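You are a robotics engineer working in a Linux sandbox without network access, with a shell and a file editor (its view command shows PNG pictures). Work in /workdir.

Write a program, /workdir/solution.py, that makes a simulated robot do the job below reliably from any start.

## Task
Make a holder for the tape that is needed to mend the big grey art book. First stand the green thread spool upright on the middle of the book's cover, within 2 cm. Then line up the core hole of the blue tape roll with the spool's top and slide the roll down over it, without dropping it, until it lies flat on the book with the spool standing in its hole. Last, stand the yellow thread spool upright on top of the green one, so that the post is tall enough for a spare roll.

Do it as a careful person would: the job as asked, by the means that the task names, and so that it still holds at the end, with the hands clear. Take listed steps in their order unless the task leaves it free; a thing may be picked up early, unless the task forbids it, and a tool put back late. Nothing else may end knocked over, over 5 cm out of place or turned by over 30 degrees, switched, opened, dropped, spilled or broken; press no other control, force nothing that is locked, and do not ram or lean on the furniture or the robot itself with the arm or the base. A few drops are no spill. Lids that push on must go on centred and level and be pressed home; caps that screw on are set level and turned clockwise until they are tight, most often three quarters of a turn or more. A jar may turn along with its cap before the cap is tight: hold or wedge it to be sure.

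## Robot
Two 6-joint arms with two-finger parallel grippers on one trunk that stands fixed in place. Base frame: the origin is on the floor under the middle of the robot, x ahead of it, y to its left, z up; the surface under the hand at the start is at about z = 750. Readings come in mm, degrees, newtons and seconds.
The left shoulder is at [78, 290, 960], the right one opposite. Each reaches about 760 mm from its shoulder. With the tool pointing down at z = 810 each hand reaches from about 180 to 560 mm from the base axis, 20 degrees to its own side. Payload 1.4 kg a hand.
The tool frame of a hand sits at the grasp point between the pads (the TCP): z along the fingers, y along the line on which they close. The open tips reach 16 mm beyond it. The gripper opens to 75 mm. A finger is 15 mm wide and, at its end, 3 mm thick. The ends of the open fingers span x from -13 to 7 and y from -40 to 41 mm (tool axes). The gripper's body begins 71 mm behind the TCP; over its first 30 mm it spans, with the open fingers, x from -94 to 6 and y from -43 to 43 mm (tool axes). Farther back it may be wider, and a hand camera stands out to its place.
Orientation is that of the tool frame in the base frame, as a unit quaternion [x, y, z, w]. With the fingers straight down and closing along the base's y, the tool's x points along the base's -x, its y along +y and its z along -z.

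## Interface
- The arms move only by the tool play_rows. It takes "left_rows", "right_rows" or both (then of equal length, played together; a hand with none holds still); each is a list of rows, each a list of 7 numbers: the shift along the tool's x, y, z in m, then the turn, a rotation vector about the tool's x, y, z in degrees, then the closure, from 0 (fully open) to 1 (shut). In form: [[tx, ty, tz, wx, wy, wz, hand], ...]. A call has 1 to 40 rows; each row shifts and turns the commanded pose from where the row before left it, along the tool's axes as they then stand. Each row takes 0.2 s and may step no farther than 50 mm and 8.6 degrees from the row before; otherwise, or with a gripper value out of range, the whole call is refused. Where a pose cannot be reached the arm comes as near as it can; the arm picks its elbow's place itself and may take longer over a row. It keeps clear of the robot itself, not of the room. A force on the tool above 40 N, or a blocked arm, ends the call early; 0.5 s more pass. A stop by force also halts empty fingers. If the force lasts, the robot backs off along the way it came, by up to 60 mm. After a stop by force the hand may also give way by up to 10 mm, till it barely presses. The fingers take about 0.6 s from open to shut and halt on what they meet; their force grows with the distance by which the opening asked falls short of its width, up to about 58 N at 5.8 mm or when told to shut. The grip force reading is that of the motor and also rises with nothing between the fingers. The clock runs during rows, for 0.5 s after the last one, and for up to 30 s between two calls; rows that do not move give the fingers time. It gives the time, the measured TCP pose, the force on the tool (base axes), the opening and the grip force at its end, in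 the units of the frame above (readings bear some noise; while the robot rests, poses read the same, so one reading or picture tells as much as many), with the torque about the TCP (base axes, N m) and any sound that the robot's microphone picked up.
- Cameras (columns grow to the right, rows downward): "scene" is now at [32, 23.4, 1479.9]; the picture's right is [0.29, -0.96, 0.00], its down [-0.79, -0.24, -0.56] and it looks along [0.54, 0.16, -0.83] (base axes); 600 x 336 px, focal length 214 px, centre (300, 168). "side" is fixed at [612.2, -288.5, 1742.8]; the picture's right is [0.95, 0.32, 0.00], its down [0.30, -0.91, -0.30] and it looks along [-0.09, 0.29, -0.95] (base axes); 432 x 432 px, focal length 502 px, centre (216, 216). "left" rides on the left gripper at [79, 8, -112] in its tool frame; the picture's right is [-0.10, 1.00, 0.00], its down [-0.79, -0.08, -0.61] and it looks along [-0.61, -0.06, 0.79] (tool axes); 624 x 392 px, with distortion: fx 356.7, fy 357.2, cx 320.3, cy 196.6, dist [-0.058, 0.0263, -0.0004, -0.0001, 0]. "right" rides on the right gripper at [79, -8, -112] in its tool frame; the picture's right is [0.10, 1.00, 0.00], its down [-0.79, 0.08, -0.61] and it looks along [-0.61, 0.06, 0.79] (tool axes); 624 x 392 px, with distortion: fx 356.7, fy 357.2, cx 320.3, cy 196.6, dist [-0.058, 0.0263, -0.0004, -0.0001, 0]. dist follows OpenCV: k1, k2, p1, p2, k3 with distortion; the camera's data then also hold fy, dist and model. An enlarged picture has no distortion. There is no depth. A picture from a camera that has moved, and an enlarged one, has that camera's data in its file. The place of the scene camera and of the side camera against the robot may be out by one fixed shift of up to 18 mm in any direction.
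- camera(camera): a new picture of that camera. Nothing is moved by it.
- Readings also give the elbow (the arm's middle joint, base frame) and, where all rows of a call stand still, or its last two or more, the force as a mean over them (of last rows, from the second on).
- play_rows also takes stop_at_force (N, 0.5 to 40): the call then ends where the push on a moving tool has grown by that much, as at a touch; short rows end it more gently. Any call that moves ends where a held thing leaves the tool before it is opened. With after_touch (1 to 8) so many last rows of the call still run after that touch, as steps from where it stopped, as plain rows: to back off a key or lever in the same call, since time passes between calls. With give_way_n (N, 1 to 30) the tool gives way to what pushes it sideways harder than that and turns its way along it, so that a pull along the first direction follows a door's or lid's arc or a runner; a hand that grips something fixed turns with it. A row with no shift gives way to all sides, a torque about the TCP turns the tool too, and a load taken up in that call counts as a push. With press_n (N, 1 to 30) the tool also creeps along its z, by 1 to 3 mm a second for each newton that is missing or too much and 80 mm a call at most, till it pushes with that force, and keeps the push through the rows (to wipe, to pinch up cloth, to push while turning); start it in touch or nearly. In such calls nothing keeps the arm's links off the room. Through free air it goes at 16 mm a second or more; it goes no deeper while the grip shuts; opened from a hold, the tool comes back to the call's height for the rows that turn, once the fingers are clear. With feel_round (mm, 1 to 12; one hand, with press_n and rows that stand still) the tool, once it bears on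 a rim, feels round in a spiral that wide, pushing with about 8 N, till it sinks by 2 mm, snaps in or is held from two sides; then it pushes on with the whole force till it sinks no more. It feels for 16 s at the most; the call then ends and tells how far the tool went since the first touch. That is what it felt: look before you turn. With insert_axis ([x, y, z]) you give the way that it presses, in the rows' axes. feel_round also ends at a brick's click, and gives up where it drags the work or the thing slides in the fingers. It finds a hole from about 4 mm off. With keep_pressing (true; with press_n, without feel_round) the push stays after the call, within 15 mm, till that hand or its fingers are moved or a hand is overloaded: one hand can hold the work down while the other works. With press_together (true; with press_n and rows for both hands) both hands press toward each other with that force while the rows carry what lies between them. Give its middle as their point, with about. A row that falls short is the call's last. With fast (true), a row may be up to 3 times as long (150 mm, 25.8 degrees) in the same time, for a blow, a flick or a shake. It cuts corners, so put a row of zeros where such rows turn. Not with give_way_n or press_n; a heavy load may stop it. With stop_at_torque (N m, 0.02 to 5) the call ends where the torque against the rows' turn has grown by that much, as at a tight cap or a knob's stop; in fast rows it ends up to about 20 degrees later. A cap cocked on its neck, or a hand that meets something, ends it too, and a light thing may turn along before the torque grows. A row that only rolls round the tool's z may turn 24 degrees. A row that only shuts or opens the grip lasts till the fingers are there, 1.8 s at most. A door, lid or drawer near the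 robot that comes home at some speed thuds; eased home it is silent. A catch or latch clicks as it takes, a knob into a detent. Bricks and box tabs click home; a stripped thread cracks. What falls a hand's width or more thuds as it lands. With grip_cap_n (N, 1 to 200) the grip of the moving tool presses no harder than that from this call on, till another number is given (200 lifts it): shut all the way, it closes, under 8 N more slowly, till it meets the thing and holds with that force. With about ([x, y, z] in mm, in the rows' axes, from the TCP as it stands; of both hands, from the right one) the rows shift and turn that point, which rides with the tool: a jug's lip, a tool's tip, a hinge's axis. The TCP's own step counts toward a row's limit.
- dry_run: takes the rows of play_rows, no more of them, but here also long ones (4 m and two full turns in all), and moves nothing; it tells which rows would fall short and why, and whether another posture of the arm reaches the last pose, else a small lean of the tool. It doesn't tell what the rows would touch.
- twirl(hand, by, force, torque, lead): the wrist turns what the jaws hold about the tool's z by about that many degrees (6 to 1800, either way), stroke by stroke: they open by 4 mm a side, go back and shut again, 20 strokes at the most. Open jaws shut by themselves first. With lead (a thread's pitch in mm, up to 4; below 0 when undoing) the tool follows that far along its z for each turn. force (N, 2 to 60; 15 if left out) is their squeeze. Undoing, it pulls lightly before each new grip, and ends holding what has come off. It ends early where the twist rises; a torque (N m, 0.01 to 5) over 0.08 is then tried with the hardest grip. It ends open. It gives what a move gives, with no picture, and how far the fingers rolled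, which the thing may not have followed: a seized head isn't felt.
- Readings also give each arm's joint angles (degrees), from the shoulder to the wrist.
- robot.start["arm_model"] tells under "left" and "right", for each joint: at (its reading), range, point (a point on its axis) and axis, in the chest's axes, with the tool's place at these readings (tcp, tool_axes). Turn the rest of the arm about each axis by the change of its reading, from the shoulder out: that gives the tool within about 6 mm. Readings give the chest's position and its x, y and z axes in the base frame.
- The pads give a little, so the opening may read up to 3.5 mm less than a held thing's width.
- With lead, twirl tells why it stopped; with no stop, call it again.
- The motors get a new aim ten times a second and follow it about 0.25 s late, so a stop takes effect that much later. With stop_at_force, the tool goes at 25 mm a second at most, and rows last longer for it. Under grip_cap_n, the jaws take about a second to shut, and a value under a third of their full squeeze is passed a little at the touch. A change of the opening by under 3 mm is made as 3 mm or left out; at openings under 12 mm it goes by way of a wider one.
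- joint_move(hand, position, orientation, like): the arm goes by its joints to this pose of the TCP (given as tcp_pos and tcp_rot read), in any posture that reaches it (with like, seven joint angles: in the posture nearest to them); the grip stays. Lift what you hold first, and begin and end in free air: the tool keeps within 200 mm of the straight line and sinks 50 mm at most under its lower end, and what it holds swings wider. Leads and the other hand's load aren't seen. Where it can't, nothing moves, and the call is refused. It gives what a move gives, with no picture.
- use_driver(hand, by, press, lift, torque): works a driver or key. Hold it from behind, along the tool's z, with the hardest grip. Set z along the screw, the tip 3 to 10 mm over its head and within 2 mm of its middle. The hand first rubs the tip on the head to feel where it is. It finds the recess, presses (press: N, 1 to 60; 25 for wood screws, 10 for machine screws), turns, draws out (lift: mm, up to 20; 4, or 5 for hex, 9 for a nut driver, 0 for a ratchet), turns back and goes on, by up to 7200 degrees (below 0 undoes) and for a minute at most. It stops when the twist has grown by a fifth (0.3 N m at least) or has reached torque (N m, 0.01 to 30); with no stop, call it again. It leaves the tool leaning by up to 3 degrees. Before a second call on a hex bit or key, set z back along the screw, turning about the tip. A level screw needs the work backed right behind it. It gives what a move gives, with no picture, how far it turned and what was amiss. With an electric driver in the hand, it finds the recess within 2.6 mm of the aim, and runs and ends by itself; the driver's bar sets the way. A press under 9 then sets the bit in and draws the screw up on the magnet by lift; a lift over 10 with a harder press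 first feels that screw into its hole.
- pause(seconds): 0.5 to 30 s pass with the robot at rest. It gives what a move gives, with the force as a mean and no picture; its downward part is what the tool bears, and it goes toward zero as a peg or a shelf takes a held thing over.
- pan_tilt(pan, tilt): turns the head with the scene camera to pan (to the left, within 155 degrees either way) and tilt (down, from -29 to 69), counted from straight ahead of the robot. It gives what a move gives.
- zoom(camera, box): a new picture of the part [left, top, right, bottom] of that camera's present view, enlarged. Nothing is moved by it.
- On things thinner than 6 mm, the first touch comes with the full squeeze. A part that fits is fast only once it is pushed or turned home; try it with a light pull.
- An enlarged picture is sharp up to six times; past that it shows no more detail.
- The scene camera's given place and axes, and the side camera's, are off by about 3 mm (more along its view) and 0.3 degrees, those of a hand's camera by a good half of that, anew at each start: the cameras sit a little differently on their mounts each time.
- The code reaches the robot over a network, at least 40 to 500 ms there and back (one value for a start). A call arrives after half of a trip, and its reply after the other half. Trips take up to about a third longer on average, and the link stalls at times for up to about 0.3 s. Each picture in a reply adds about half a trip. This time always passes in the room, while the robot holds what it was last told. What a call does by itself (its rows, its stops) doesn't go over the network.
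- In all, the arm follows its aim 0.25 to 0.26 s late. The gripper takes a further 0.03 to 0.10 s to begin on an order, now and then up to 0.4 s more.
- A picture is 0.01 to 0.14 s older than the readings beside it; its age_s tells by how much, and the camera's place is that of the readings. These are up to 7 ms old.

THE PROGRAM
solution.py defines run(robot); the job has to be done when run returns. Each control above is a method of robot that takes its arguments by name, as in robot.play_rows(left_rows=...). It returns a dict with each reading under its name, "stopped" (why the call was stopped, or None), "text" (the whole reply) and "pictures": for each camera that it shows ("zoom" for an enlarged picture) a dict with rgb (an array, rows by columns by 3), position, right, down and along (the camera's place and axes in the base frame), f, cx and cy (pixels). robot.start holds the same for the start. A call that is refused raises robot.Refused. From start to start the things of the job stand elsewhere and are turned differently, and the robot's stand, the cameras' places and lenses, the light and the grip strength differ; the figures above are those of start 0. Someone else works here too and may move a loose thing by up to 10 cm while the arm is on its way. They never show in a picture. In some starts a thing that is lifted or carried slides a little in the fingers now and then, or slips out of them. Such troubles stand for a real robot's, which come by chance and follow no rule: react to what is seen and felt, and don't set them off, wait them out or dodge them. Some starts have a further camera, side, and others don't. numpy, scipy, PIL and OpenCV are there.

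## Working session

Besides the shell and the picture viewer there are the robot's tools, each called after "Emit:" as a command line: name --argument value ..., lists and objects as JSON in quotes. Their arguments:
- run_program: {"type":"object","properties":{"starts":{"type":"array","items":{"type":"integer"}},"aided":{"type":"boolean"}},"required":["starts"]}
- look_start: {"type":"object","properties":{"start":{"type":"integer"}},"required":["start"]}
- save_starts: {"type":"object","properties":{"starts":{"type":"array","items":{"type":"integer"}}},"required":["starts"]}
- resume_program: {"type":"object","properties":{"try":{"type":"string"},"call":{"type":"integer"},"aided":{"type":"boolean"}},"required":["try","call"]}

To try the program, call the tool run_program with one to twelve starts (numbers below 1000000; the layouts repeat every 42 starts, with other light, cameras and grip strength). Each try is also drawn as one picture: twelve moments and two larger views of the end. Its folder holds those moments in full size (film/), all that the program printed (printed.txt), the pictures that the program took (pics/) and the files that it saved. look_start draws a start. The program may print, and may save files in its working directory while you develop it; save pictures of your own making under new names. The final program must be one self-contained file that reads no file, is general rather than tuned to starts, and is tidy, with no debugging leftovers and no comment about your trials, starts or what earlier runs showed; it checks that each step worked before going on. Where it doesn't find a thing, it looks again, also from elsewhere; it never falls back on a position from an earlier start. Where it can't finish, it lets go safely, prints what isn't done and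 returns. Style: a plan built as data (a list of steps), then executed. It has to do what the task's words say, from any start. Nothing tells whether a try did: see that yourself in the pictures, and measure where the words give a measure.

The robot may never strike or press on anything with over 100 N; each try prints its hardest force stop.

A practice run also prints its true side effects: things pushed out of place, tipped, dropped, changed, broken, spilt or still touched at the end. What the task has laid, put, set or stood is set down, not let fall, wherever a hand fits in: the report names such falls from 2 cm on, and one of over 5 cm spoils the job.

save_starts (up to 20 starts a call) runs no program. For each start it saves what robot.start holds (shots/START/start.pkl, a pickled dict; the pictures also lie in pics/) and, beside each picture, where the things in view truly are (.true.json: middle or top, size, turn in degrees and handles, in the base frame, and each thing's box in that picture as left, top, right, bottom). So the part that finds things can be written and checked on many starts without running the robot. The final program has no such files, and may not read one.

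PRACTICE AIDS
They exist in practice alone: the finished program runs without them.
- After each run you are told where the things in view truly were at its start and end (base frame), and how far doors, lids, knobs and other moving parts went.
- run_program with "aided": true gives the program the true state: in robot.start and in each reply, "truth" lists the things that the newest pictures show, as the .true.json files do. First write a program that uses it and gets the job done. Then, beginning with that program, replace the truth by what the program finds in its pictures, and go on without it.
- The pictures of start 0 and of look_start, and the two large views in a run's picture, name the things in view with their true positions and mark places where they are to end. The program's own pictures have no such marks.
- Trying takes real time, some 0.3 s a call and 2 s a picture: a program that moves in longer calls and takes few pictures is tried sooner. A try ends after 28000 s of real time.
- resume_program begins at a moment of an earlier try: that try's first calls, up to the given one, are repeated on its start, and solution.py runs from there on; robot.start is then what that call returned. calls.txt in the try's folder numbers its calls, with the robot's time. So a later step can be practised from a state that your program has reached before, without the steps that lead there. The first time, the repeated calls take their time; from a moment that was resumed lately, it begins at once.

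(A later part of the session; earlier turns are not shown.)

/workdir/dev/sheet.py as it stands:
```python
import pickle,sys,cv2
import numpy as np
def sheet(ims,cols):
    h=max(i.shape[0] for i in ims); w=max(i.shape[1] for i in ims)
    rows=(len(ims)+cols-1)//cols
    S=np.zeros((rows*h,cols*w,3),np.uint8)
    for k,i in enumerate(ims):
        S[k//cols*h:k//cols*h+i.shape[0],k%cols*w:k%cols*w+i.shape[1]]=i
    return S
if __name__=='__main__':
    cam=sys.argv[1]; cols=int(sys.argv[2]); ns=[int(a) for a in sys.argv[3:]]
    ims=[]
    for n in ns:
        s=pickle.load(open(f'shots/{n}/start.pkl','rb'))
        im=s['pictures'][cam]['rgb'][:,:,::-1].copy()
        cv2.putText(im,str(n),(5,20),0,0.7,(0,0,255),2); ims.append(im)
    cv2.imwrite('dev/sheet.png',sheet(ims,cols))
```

View /workdir/dev/s1.png

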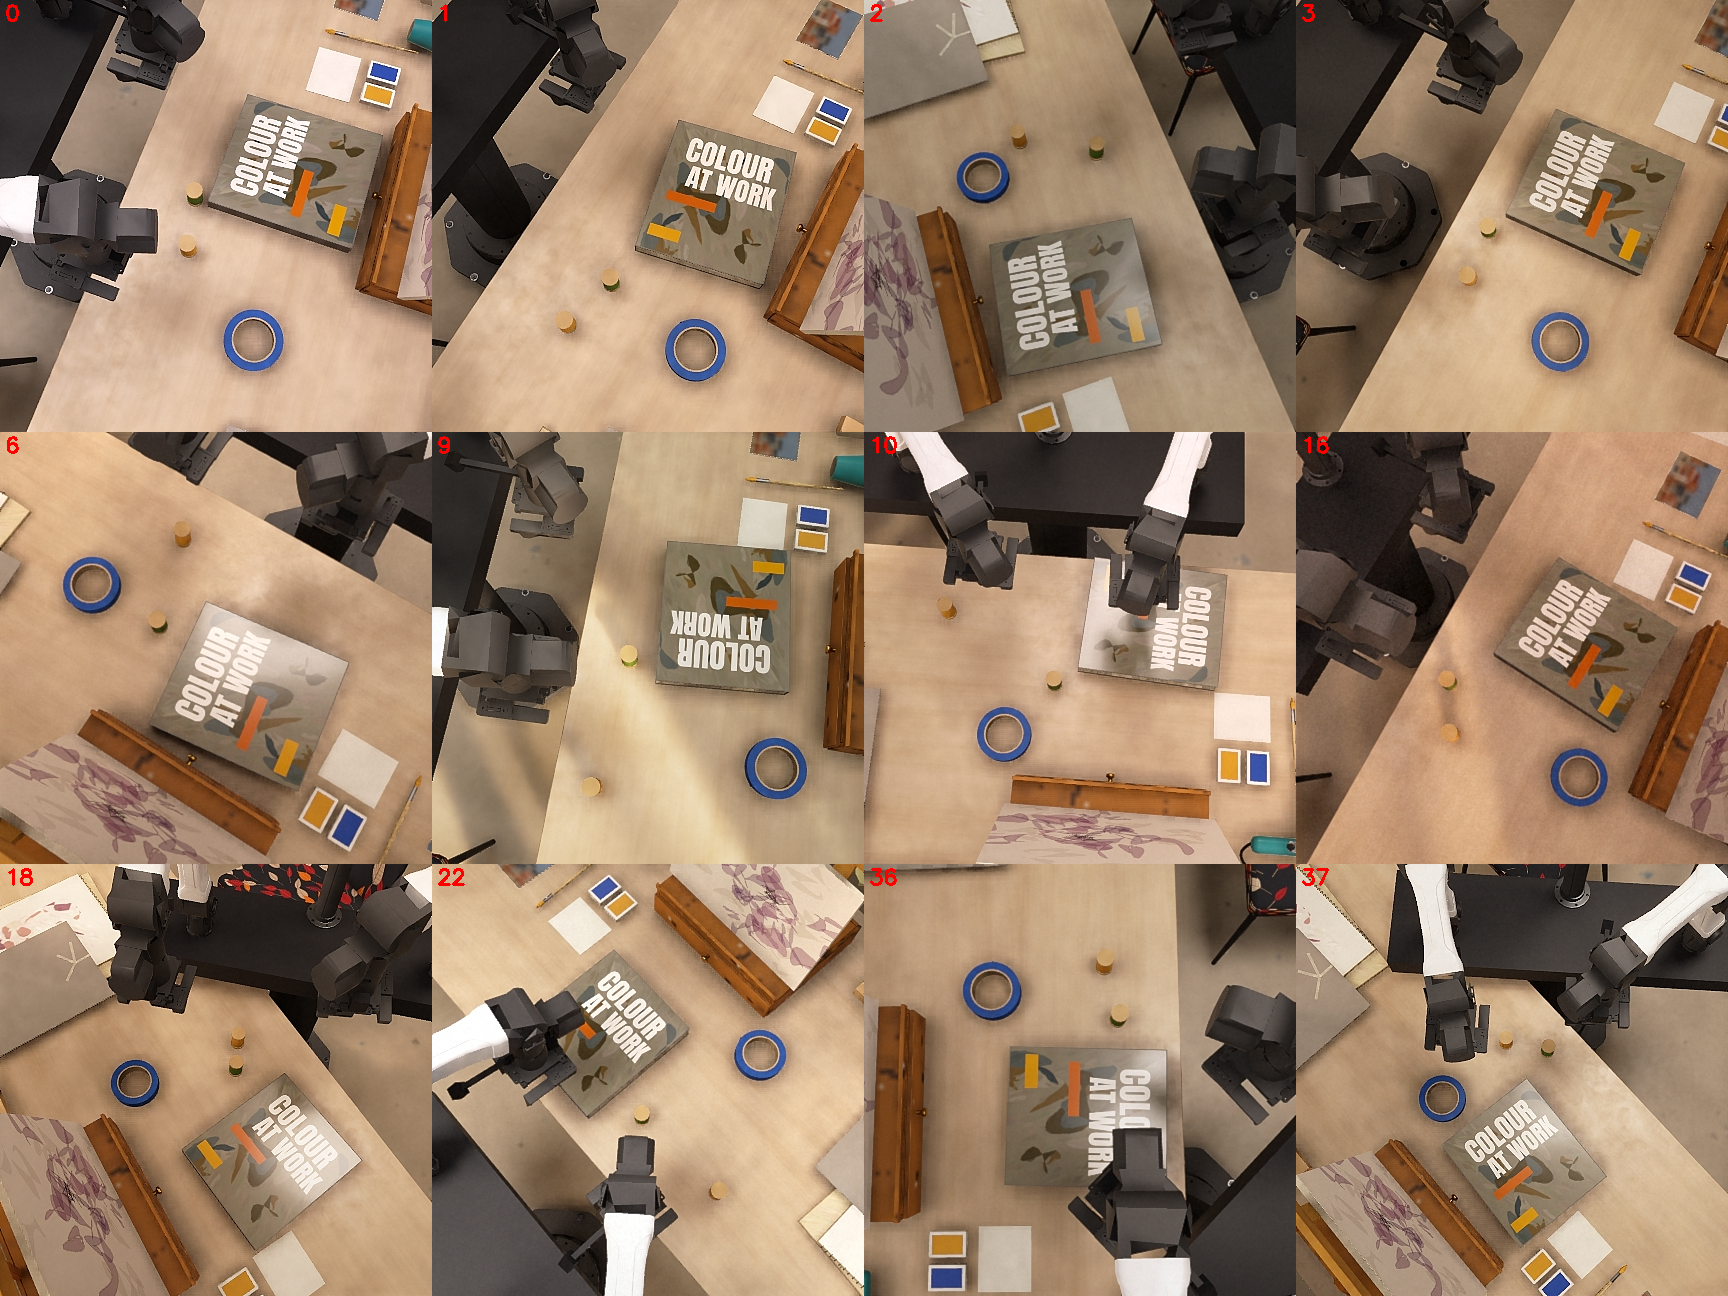

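View /workdir/dev/sheet.png

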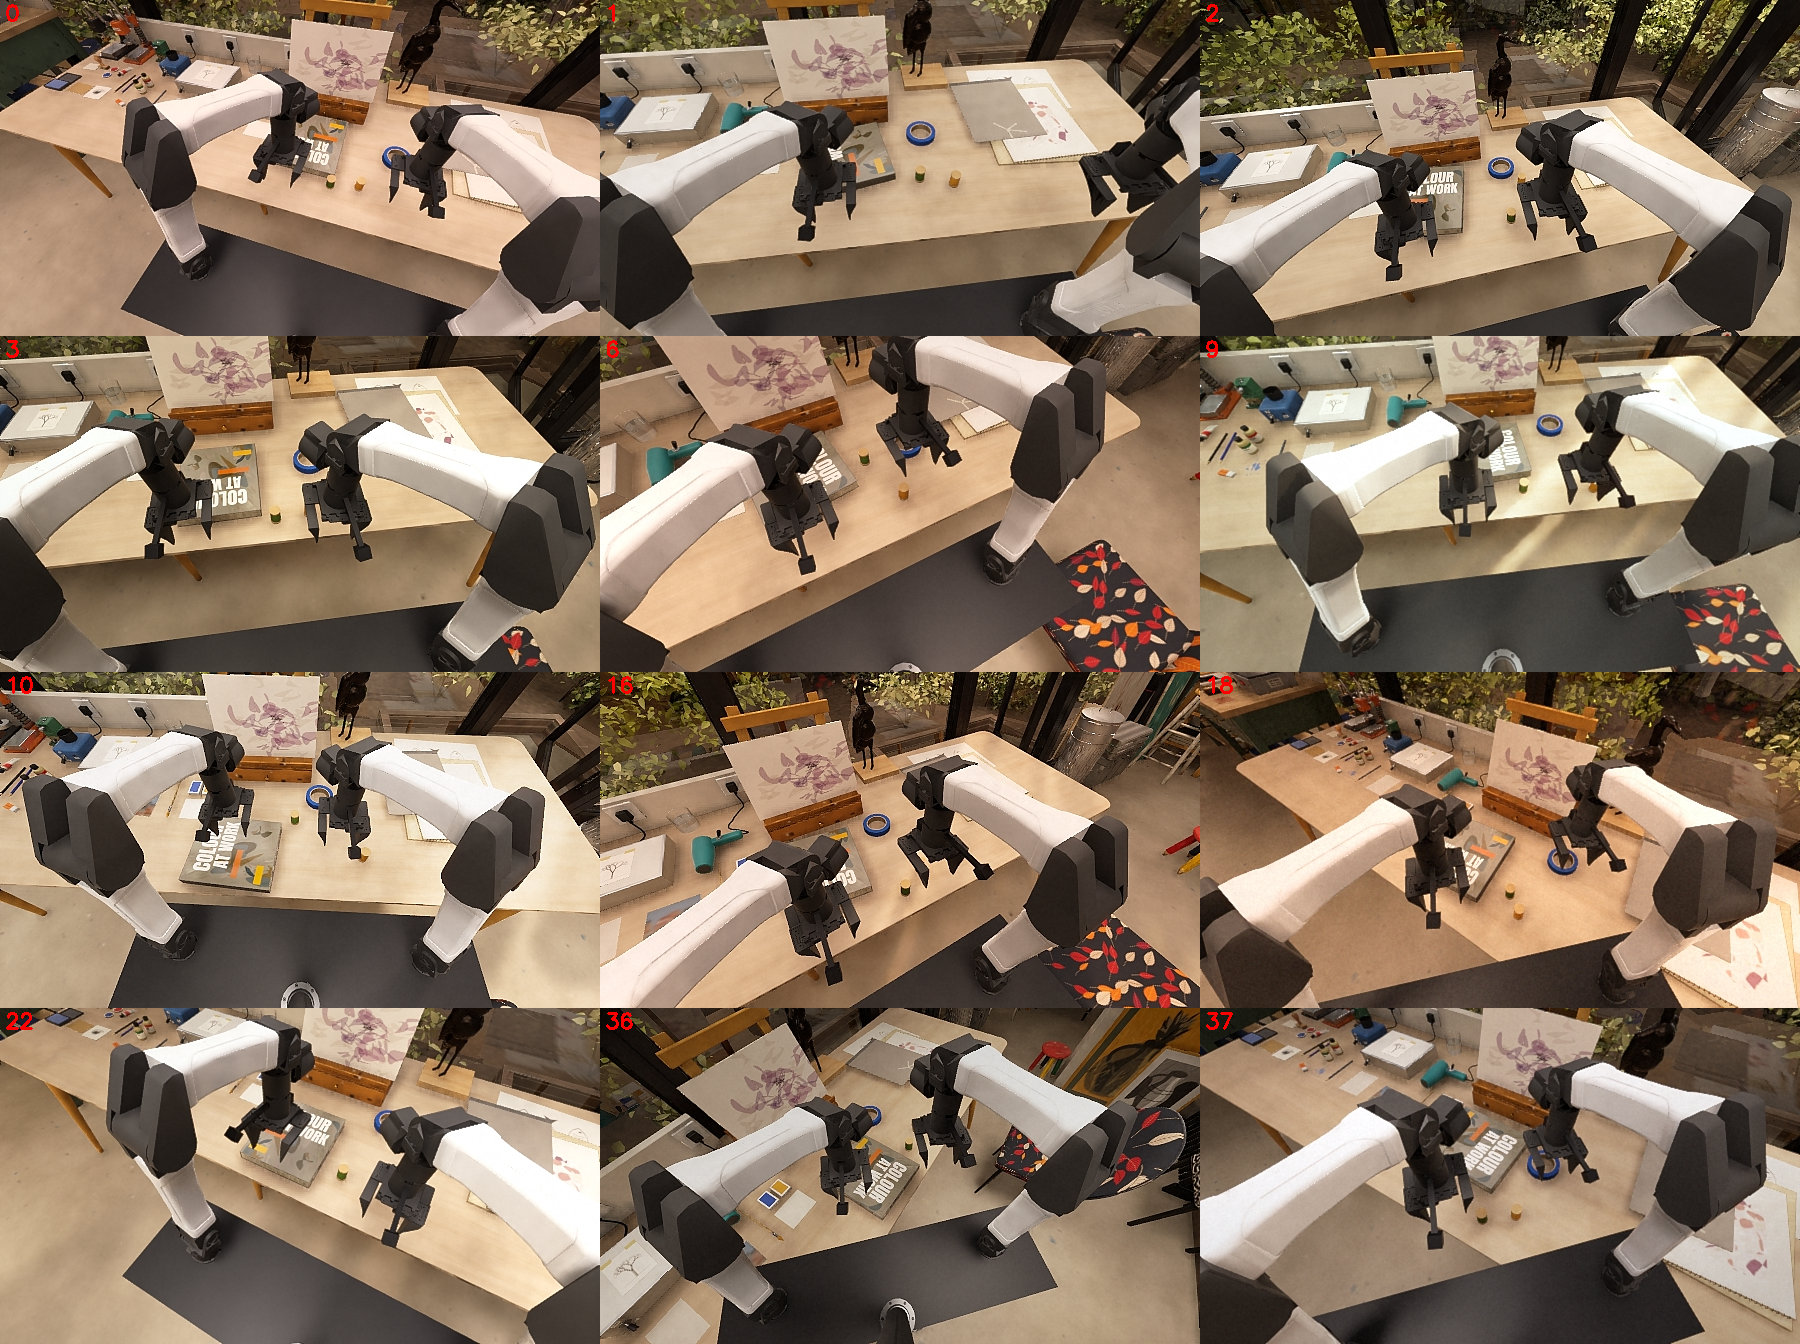

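```bash
cd /workdir && cat > dev/lay.py <<'E'
import pickle,json,glob,os
import numpy as np
def layout(n):
    th={}
    for f in glob.glob(f'/workdir/shots/{n}/pics/*.true.json'):
        for t in json.load(open(f))['things']:
            th[(t['name'],tuple(t['centre']))]=t
    L={'spools':[]}
    for k in sorted(th):
        t=th[k]
        if t['name']=='art book': L['book']=t
        elif t['name']=='masking tape': L['tape']=t
        elif t['name']=='thread spool': L['spools'].append(t)
    return L
if __name__=='__main__':
  for n in range(42):
    L=layout(n)
    def r(t): 
        c=t['centre']; return '%4d/%4d'%(np.hypot(c[0]-60,c[1]-300),np.hypot(c[0]-60,c[1]+300))
    print('%2d'%n,'book',r(L['book']),'tape',r(L['tape']),'spools',[r(t) for t in L['spools']])
E
python3 dev/lay.py; python3 - <<'E'
import pickle
for n in (0,1,5,22):
    s=pickle.load(open(f'/workdir/shots/{n}/start.pkl','rb'))
    print(s['arm_model']['right'], s['right_tcp_rot'],s['left_tcp_rot'])
E
```

```text
 0 book  607/ 734 tape  793/ 609 spools [' 491/ 517', ' 575/ 478']
 1 book  610/ 712 tape  829/ 690 spools [' 707/ 444', ' 648/ 500']
 2 book  602/ 714 tape  836/ 691 spools [' 629/ 447', ' 797/ 583']
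 3 book  610/ 776 tape  790/ 691 spools [' 522/ 537', ' 595/ 492']
 4 book  545/ 715 tape  799/ 681 spools [' 581/ 440', ' 570/ 537']
 5 book  591/ 742 tape  781/ 678 spools [' 650/ 546', ' 708/ 523']
 6 book  594/ 650 tape  810/ 519 spools [' 621/ 345', ' 695/ 535']
 7 book  572/ 691 tape  867/ 670 spools [' 664/ 475', ' 768/ 531']
 8 book  572/ 636 tape  832/ 633 spools [' 606/ 432', ' 745/ 440']
 9 book  677/ 655 tape  948/ 726 spools [' 800/ 403', ' 608/ 445']
10 book  315/ 636 tape  676/ 634 spools [' 593/ 330', ' 525/ 579']
11 book  609/ 707 tape  846/ 639 spools [' 659/ 422', ' 614/ 469']
12 book  616/ 759 tape  728/ 658 spools [' 664/ 443', ' 611/ 524']
13 book  664/ 719 tape  906/ 718 spools [' 621/ 452', ' 797/ 581']
14 book  643/ 818 tape  746/ 658 spools [' 500/ 534', ' 705/ 528']
15 book  555/ 705 tape  768/ 680 spools [' 775/ 521', ' 650/ 584']
16 book  667/ 605 tape  911/ 664 spools [' 666/ 338', ' 773/ 399']
17 book  674/ 779 tape  829/ 652 spools [' 663/ 520', ' 705/ 646']
18 book  602/ 586 tape  780/ 416 spools [' 509/ 290', ' 540/ 359']
19 book  626/ 722 tape  803/ 622 spools [' 674/ 458', ' 704/ 608']
20 book  615/ 720 tape  878/ 670 spools [' 637/ 391', ' 550/ 488']
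21 book  582/ 745 tape  843/ 693 spools [' 599/ 472', ' 718/ 699']
22 book  464/ 765 tape  743/ 769 spools [' 448/ 570', ' 591/ 450']
23 book  655/ 738 tape  879/ 706 spools [' 580/ 469', ' 748/ 494']
24 book  530/ 755 tape  723/ 602 spools [' 588/ 517', ' 656/ 665']
25 book  609/ 727 tape  890/ 700 spools [' 737/ 543', ' 773/ 661']
26 book  671/ 807 tape  802/ 698 spools [' 643/ 417', ' 491/ 563']
27 book  572/ 727 tape  791/ 670 spools [' 636/ 453', ' 599/ 495']
28 book  617/ 695 tape  837/ 676 spools [' 643/ 480', ' 818/ 535']
29 book  506/ 751 tape  694/ 623 spools [' 568/ 450', ' 536/ 537']
30 book  593/ 767 tape  761/ 617 spools [' 691/ 426', ' 594/ 508']
31 book  544/ 718 tape  801/ 722 spools [' 603/ 531', ' 766/ 593']
32 book  609/ 669 tape  892/ 697 spools [' 637/ 420', ' 626/ 488']
33 book  479/ 768 tape  702/ 749 spools [' 515/ 540', ' 640/ 565']
34 book  616/ 678 tape  840/ 707 spools [' 703/ 519', ' 833/ 577']
35 book  688/ 666 tape  927/ 733 spools [' 636/ 386', ' 806/ 485']
36 book  482/ 481 tape  766/ 728 spools [' 672/ 482', ' 780/ 566']
37 book  666/ 589 tape  713/ 409 spools [' 508/ 302', ' 430/ 379']
38 book  456/ 747 tape  691/ 648 spools [' 553/ 471', ' 660/ 517']
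39 book  650/ 678 tape  918/ 762 spools [' 647/ 446', ' 773/ 471']
40 book  582/ 833 tape  664/ 657 spools [' 435/ 585', ' 579/ 468']
41 book  617/ 705 tape  816/ 586 spools [' 657/ 397', ' 621/ 489']
{'at': [19.45, 17.99, 0.0, 88.07, 73.58, 89.57, 19.36], 'range': [[-148.0, 173.0], [-88.0, 118.0], [0.0, 0.0], [2.0, 175.0], [-88.0, 88.0], [2.0, 178.0], [-118.0, 118.0]], 'point': [[60.0, -300.0, -40.9], [78.8, -293.3, 0.0], [78.8, -293.3, 0.0], [155.7, -266.2, 251.1], [393.4, -182.2, 241.0], [431.1, -168.9, 167.2], [393.9, -181.8, 131.7]], 'axis': [[0.0, 0.0, 1.0], [-0.3331, 0.9429, 0.0], [0.0, 0.0, 0.0], [-0.3331, 0.9429, 0.0], [-0.3331, 0.9429, 0.0], [-0.9429, -0.333, -0.0063], [0.0034, 0.0092, -1.0]], 'slides': [False, False, False, False, False, False, False], 'tcp': [350.4, -180.6, 0.5], 'tool_axes': [[-1.0, -0.0017, -0.0034], [-0.0017, 1.0, 0.0092], [0.0034, 0.0092, -1.0]]} [-0.001, 1.0, 0.004, 0.002] [0.001, 1.0, 0.0, 0.005]
{'at': [-39.83, 4.11, 0.0, 94.93, 80.69, 90.55, -39.61], 'range': [[-148.0, 173.0], [-88.0, 118.0], [0.0, 0.0], [2.0, 175.0], [-88.0, 88.0], [2.0, 178.0], [-118.0, 118.0]], 'point': [[60.0, -300.0, -40.9], [75.4, -312.8, 0.0], [75.4, -312.8, 0.0], [89.9, -324.9, 263.3], [282.9, -485.9, 284.1], [313.5, -511.5, 210.3], [283.1, -486.5, 174.8]], 'axis': [[0.0, 0.0, 1.0], [0.6405, 0.768, 0.0], [0.0, 0.0, 0.0], [0.6405, 0.768, 0.0], [0.6405, 0.768, 0.0], [-0.768, 0.6405, -0.0048], [-0.0025, -0.0105, -0.9999]], 'slides': [False, False, False, False, False, False, False], 'tcp': [238.8, -487.7, 43.9], 'tool_axes': [[-1.0, 0.0039, 0.0024], [0.0038, 0.9999, -0.0105], [-0.0025, -0.0105, -0.9999]]} [0.002, 1.0, -0.005, -0.001] [0.002, 1.0, -0.003, -0.002]
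{'at': [-35.7, 4.79, 0.0, 94.79, 80.15, 90.54, -35.45], 'range': [[-148.0, 173.0], [-88.0, 118.0], [0.0, 0.0], [2.0, 175.0], [-88.0, 88.0], [2.0, 178.0], [-118.0, 118.0]], 'point': [[60.0, -300.0, -40.9], [76.3, -311.7, 0.0], [76.3, -311.7, 0.0], [94.1, -324.5, 263.1], [298.4, -471.3, 281.5], [330.8, -494.6, 207.7], [298.6, -471.9, 172.2]], 'axis': [[0.0, 0.0, 1.0], [0.5836, 0.8121, 0.0], [0.0, 0.0, 0.0], [0.5836, 0.8121, 0.0], [0.5836, 0.8121, 0.0], [-0.8121, 0.5836, -0.0047], [-0.0017, -0.0104, -0.9999]], 'slides': [False, False, False, False, False, False, False], 'tcp': [254.4, -473.1, 41.3], 'tool_axes': [[-1.0, 0.0045, 0.0016], [0.0045, 0.9999, -0.0104], [-0.0017, -0.0104, -0.9999]]} [0.003, 1.0, -0.005, -0.001] [0.001, 1.0, -0.004, 0.001]
{'at': [46.29, 21.21, 0.0, 83.67, 74.86, 89.55, 46.07], 'range': [[-148.0, 173.0], [-88.0, 118.0], [0.0, 0.0], [2.0, 175.0], [-88.0, 88.0], [2.0, 178.0], [-118.0, 118.0]], 'point': [[60.0, -300.0, -40.9], [73.8, -285.5, 0.0], [73.8, -285.5, 0.0], [139.8, -216.5, 246.1], [314.1, -34.2, 241.2], [341.6, -5.4, 167.4], [314.2, -33.7, 131.9]], 'axis': [[0.0, 0.0, 1.0], [-0.7228, 0.691, 0.0], [0.0, 0.0, 0.0], [-0.7228, 0.691, 0.0], [-0.7228, 0.691, 0.0], [-0.691, -0.7228, -0.0047], [-0.0024, 0.0088, -1.0]], 'slides': [False, False, False, False, False, False, False], 'tcp': [269.9, -32.7, 1.0], 'tool_axes': [[-1.0, -0.0038, 0.0024], [-0.0038, 1.0, 0.0088], [-0.0024, 0.0088, -1.0]]} [-0.002, 1.0, 0.004, -0.001] [0.0, 1.0, 0.003, 0.003]
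```

```bash
cd /workdir && python3 dev/sheet.py right 3 0 1 2 3 6 9 10 16 18
```

```text
(no output)
```

View /workdir/dev/sheet.png

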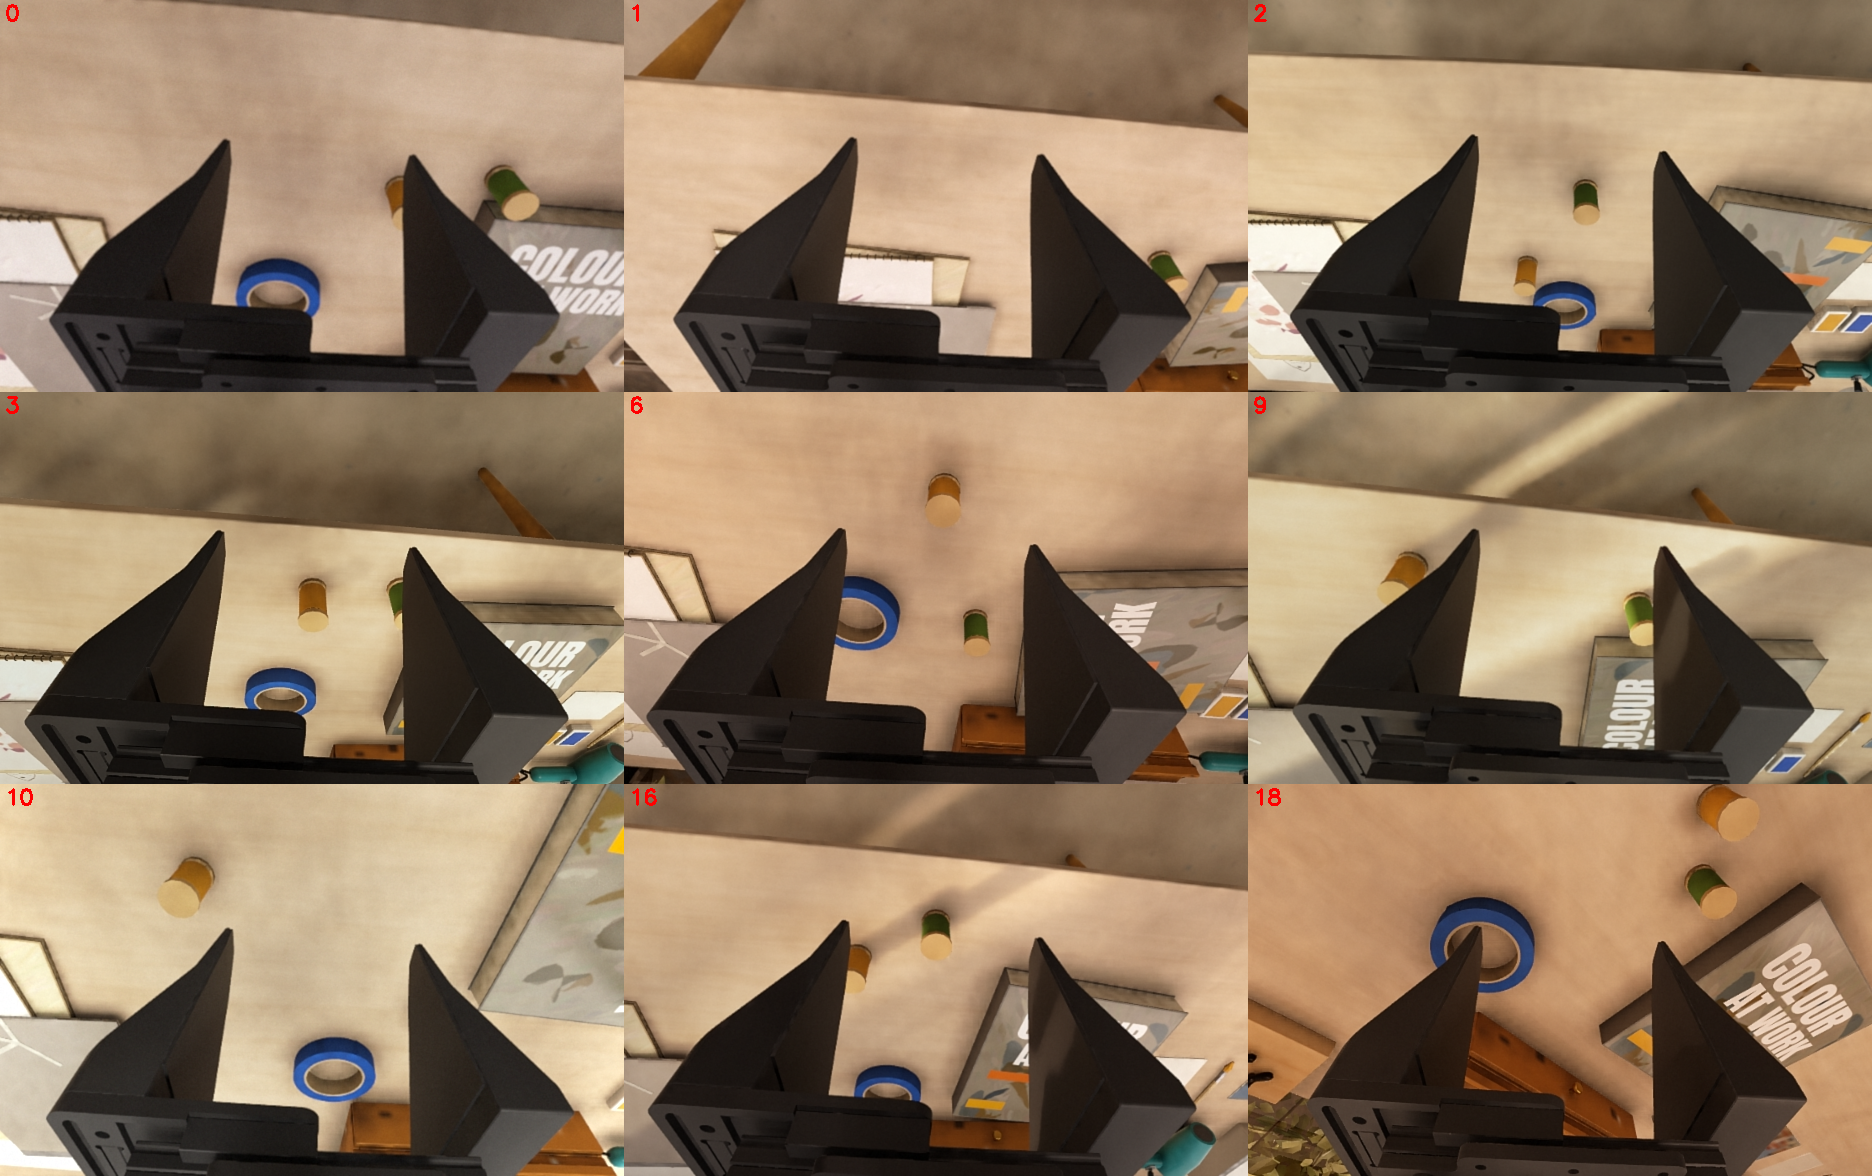

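```bash
cd /workdir && cat > dev/base.py <<'E'
import numpy as np, pickle, time
from scipy.spatial.transform import Rotation as Rot
def rz(a): return Rot.from_euler('z',a,degrees=True).as_matrix()
def ry(a): return Rot.from_euler('y',a,degrees=True).as_matrix()
def rx(a): return Rot.from_euler('x',a,degrees=True).as_matrix()
DOWN=np.diag([-1.,1,-1])
def ori(head,pitch,roll=0):
    return rz(head)@ry(-pitch)@DOWN@rz(roll)
J1={'left':np.array([60,300,960.]),'right':np.array([60,-300,960.])}
def ik(hand,p,R):
    W=p-166.6*R[:,2]-44*R[:,0]-J1[hand]
    a=np.degrees(np.arctan2(W[1],W[0]))
    Ra=rz(-a)@R; z=Ra[:,2]
    t5=np.arctan2(z[0],-z[2]); t6=np.arcsin(z[1])
    r=np.hypot(W[0],W[1])-20-73.8*np.sin(t5); h=W[2]+73.8*np.cos(t5)
    d=np.hypot(r,h)
    L=(ry(-np.degrees(t5))@rx(np.degrees(t6))@DOWN).T@Ra
    q7=np.degrees(np.arctan2(L[1,0],L[0,0]))
    c=np.clip((d*d-264**2-252.2**2)/(2*264*252.2),-1,1); e=np.arccos(c)
    q2=np.degrees(np.arctan2(r,h)-np.arctan2(252.2*np.sin(e),264+252.2*np.cos(e)))
    q4=np.degrees(e)+13.77
    return np.array([a,q2,q4,180-np.degrees(t5)-q2-q4,np.degrees(t6),q7]),d
class Dev:
    def __init__(s,robot):
        s.r=robot; s.last=robot.start; s.log=[]
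        s.cmd={h:s.pose(h) for h in ('left','right')}; s.grip={'left':0.,'right':0.}
    def pose(s,h):
        return np.array(s.last[h+'_tcp_pos']),Rot.from_quat(s.last[h+'_tcp_rot']).as_matrix()
    def rows(s,h,p,R,step=35,turn=7,n=None):
        p0,R0=s.cmd[h]; p=np.array(p,float)
        w=Rot.from_matrix(R0.T@R).as_rotvec(degrees=True)
        n=n or int(max(1,np.ceil(np.linalg.norm(p-p0)/step),np.ceil(np.linalg.norm(w)/turn)))
        out=[]
        for i in range(n):
            Ri=R0@Rot.from_rotvec(w*i/n,degrees=True).as_matrix()
            out.append([*map(float,Ri.T@(p-p0)/n/1000),*map(float,w/n),s.grip[h]])
        s.cmd[h]=(p,R)
        return out
    def note(s,tag,res):
        if 'left_tcp_pos' in res: s.last=res
        s.log.append((tag,{h:s.cmd[h] for h in s.cmd},res)); return res
    def go(s,h,p,R,tag='',step=35,hold=0,**kw):
        rows=s.rows(h,p,R,step)+[[0,0,0,0,0,0,s.grip[h]]]*hold
        while rows:
            res=s.note(tag,s.r.play_rows(**{h+'_rows':rows[:40]},**kw)); rows=rows[40:]
        s.show(h,tag); return res
    def show(s,h,tag=''):
        p,R=s.pose(h); pc,Rc=s.cmd[h]
        print(tag,h,'cmd',pc.round(1),'err',(p-pc).round(1),'rot',Rot.from_matrix(R@Rc.T).as_rotvec(degrees=True).round(1),'F',s.last[h+'_force'],'w',s.last[h+'_grip_width'],s.last[h+'_finger_force'],'stop',s.last['stopped'])
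    def save(s,name='log.pkl'):
        pickle.dump(s.log,open(name,'wb'))
E
python3 - <<'E'
import sys; sys.path.insert(0,'/workdir/dev')
from base import *
for n in (0,1,22):
    s=pickle.load(open(f'/workdir/shots/{n}/start.pkl','rb'))
    for h in ('left','right'):
        print(ik(h,np.array(s[h+'_tcp_pos']),Rot.from_quat(s[h+'_tcp_rot']).as_matrix())[0].round(1),s[h+'_joint angles'])
E
cat > dev/exp1.py <<'E'
def run(robot):
    d=Dev(robot); t0=time.time()
    r=d.go('right',*d.cmd['right'],'zero'); print(r['text']); print(r.keys(), r['pictures'].keys(), time.time()-t0)
    d.go('right',*d.cmd['right'],'zero2')
    d.go('right',[200,-500,1020],ori(-40,0),'park')
    d.go('left',[200,500,1020],ori(40,0),'park')
    d.go('right',*d.cmd['right'],'zero3')
    d.go('right',*d.cmd['right'],'zero4')
    r=d.note('pt',robot.pan_tilt(pan=0,tilt=52)); print(r['text'],r['pictures'].keys(), time.time()-t0)
    r=d.note('scene',robot.camera(camera='scene')); print(r['text'], time.time()-t0)
    r=d.note('zoom',robot.zoom(camera='scene',box=[200,100,400,240])); print(r['text'], time.time()-t0,r['pictures']['zoom']['rgb'].shape)
    r=d.note('zoom',robot.zoom(camera='scene',box=[280,160,360,220])); print(r['text'], time.time()-t0,r['pictures']['zoom']['rgb'].shape)
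    for k,(p,hd,pt) in enumerate([([400,-200,950],20,0),([450,-100,900],30,10),([500,-50,900],30,20),([560,-200,900],10,30),([640,-210,880],10,45),([690,-210,900],10,50),([560,-200,900],10,30),([400,-200,950],20,0)]):
        d.go('right',p,ori(hd,pt),'m%d'%k)
        print(ik('right',*d.cmd['right']), d.last['right_joint angles'])
        d.go('right',p,ori(hd,pt),'again',hold=4)
        d.note('cam',robot.camera(camera='right'))
    p,R=d.cmd['right']
    for k in range(6):
        d.go('right',p+[2*k+2,0,0],R,'dx')
    for k in range(6):
        d.go('right',p+[10-2*k,0,0],R,'-dx')
    for k in range(6):
        d.go('right',p+[0,0,2*k+2],R,'dz')
    for k in range(6):
        d.go('right',p+[0,0,10-2*k],R,'-dz')
    r=robot.joint_move(hand='right',position=[400,-200,950],orientation=list(Rot.from_matrix(R).as_quat())); d.note('jm',r); d.cmd['right']=(p,R); d.show('right','jm'); print(r['text'])
    r=robot.dry_run(right_rows=[[0,0,0.1,0,0,0,0],[-0.3,0,0,0,0,0,0]]); print(r)
    print(time.time()-t0)
    d.save()
E
cat dev/base.py dev/exp1.py > solution.py
```

```text
[-28.6  11.3  90.5  77.6   0.3 -28.5] [28.6, 11.3, 0.0, 90.7, 77.5, 90.3, 28.5]
[19.5 18.  88.1 73.6  0.4 19.4] [19.5, 18.0, 0.0, 88.1, 73.6, 89.6, 19.4]
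[-32.5  18.1  88.1  73.9  -0.4 -32.2] [32.5, 18.1, 0.0, 88.0, 74.0, 89.7, 32.3]
[-39.9   4.1  95.   80.7  -0.5 -39.7] [-39.8, 4.1, 0.0, 94.9, 80.7, 90.6, -39.6]
[-8.4  3.2 99.2 77.3  0.4 -8.4] [8.3, 3.3, 0.0, 99.2, 77.3, 90.3, 8.4]
[46.3 21.2 83.7 74.9  0.4 46. ] [46.3, 21.2, 0.0, 83.7, 74.9, 89.6, 46.1]
```

Emit:
run_program --starts '[0]' --aided true

```text
start 0: the program ran to its end; ended at 63 s after 60 calls; force stops 0; side effects: none; picture: runs/004_start0/film.png
truly, at the start (base frame, mm): thread spool middle [465.0, 22.0, 777.0], turned -91.0 degrees; art book middle [647.0, 142.0, 768.0], turned 89.0 degrees; masking tape middle [664.0, -215.0, 762.0], turned -40.0 degrees; thread spool middle [488.0, -85.0, 777.0], turned 61.0 degrees
truly, at the end (base frame, mm): thread spool middle [465.0, 22.0, 777.0], turned -91.0 degrees; art book middle [647.0, 142.0, 768.0], turned 89.0 degrees; masking tape middle [664.0, -215.0, 762.0], turned -40.0 degrees; thread spool middle [488.0, -85.0, 777.0], turned 61.0 degrees
truly, parts that move: table easel drawer slides from 0 (shut) to 150 (open) mm: 0 at the start, 0 to 0 on the way, 0 at the end
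 -200.  960.] err [ 0.1 -0.1 -4.8] rot [-0.1  0.6  0. ] F [3.4, 1.3, 0.6] w 75.1 0.0 stop None
-dz right cmd [ 400. -200.  958.] err [ 0.1 -0.3 -4.2] rot [-0.1  0.6  0. ] F [3.4, 1.5, 2.6] w 75.1 0.0 stop None
-dz right cmd [ 400. -200.  956.] err [ 0.3 -0.1 -3.2] rot [-0.1  0.5  0. ] F [4.9, 1.3, 2.0] w 75.1 0.0 stop None
-dz right cmd [ 400. -200.  954.] err [ 0.3  0.1 -3.3] rot [-0.1  0.5  0. ] F [4.8, 0.5, 0.4] w 75.1 0.0 stop None
-dz right cmd [ 400. -200.  952.] err [-1.1 -0.3 -4.1] rot [-0.1  0.7  0. ] F [3.7, 1.2, 0.9] w 75.1 0.0 stop None
-dz right cmd [ 400. -200.  950.] err [-1.1 -0.6 -4.2] rot [-0.1  0.7  0. ] F [5.5, 1.1, 1.1] w 75.1 0.0 stop None
jm right cmd [ 400. -200.  950.] err [-1.3 -0.8 -4.3] rot [-0.3  0.8  0. ] F [-0.9, -0.2, -0.8] w 75.1 0.1 stop None
clock: 62.9
left_tcp_pos: [199.0, 502.5, 1019.7]
left_tcp_rot: [-0.343, 0.939, 0.004, 0.001]
left_force: [-1.3, -0.8, -1.3]
left_ft_torque: [0.06, 0.0, 0.02]
left_grip_width: 75.1
left_finger_force: 0.0
left_joint angles: [-53.0, 3.7, 0.0, 91.7, 84.2, 90.3, -12.8]
left_elbow: [81.9, 329.1, 1223.0]
right_tcp_pos: [398.7, -200.8, 945.7]
right_tcp_rot: [-0.174, 0.985, -0.001, -0.007]
right_force: [-0.9, -0.2, -0.8]
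right_ft_torque: [-0.03, -0.01, 0.0]
right_grip_width: 75.1
right_finger_force: 0.1
right_joint angles: [16.7, 29.0, 0.0, 76.1, 75.8, 89.9, -3.3]
right_elbow: [202.0, -257.1, 1191.0]
chest position: [-0.0, 0.1, 960.0]
chest axes: [[1.0, 0.0, 0.0], [0.0, 1.0, 0.0], [0.0, 0.0, 1.0]]
head pan, tilt: [0.1, 52.1]
{'stopped': None, 'text': 'right hand would fall short: row 2 (row 2: joint 4 at its end (1 is at the shoulder); short by 182.0 mm and 0.0 degrees; no clear posture reaches the last pose from here)', 'right hand would fall short': 'row 2 (row 2: joint 4 at its end (1 is at the shoulder); short by 182.0 mm and 0.0 degrees; no clear posture reaches the last pose from here)', 'truth': [{'name': 'thread spool', 'centre': [465.0, 22.0, 777.0], 'size': [34.0, 34.0, 54.0], 'yaw': -91.0, 'tilt': 0, 'foot_top_z': [750.0, 804.0]}, {'name': 'art book', 'centre': [647.0, 142.0, 768.0], 'size': [260.0, 300.0, 36.0], 'yaw': 89.0, 'tilt': 0, 'foot_top_z': [750.0, 786.0]}, {'name': 'masking tape', 'centre': [664.0, -215.0, 762.0], 'size': [112.0, 112.0, 25.0], 'yaw': -40.0, 'tilt': 0, 'foot_top_z': [750.0, 775.0]}, {'name': 'thread spool', 'centre': [488.0, -85.0, 777.0], 'size': [34.0, 34.0, 54.0], 'yaw': 61.0, 'tilt': 0, 'foot_top_z': [750.0, 804.0]}], 'pictures': {}}
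46.95280432701111
```

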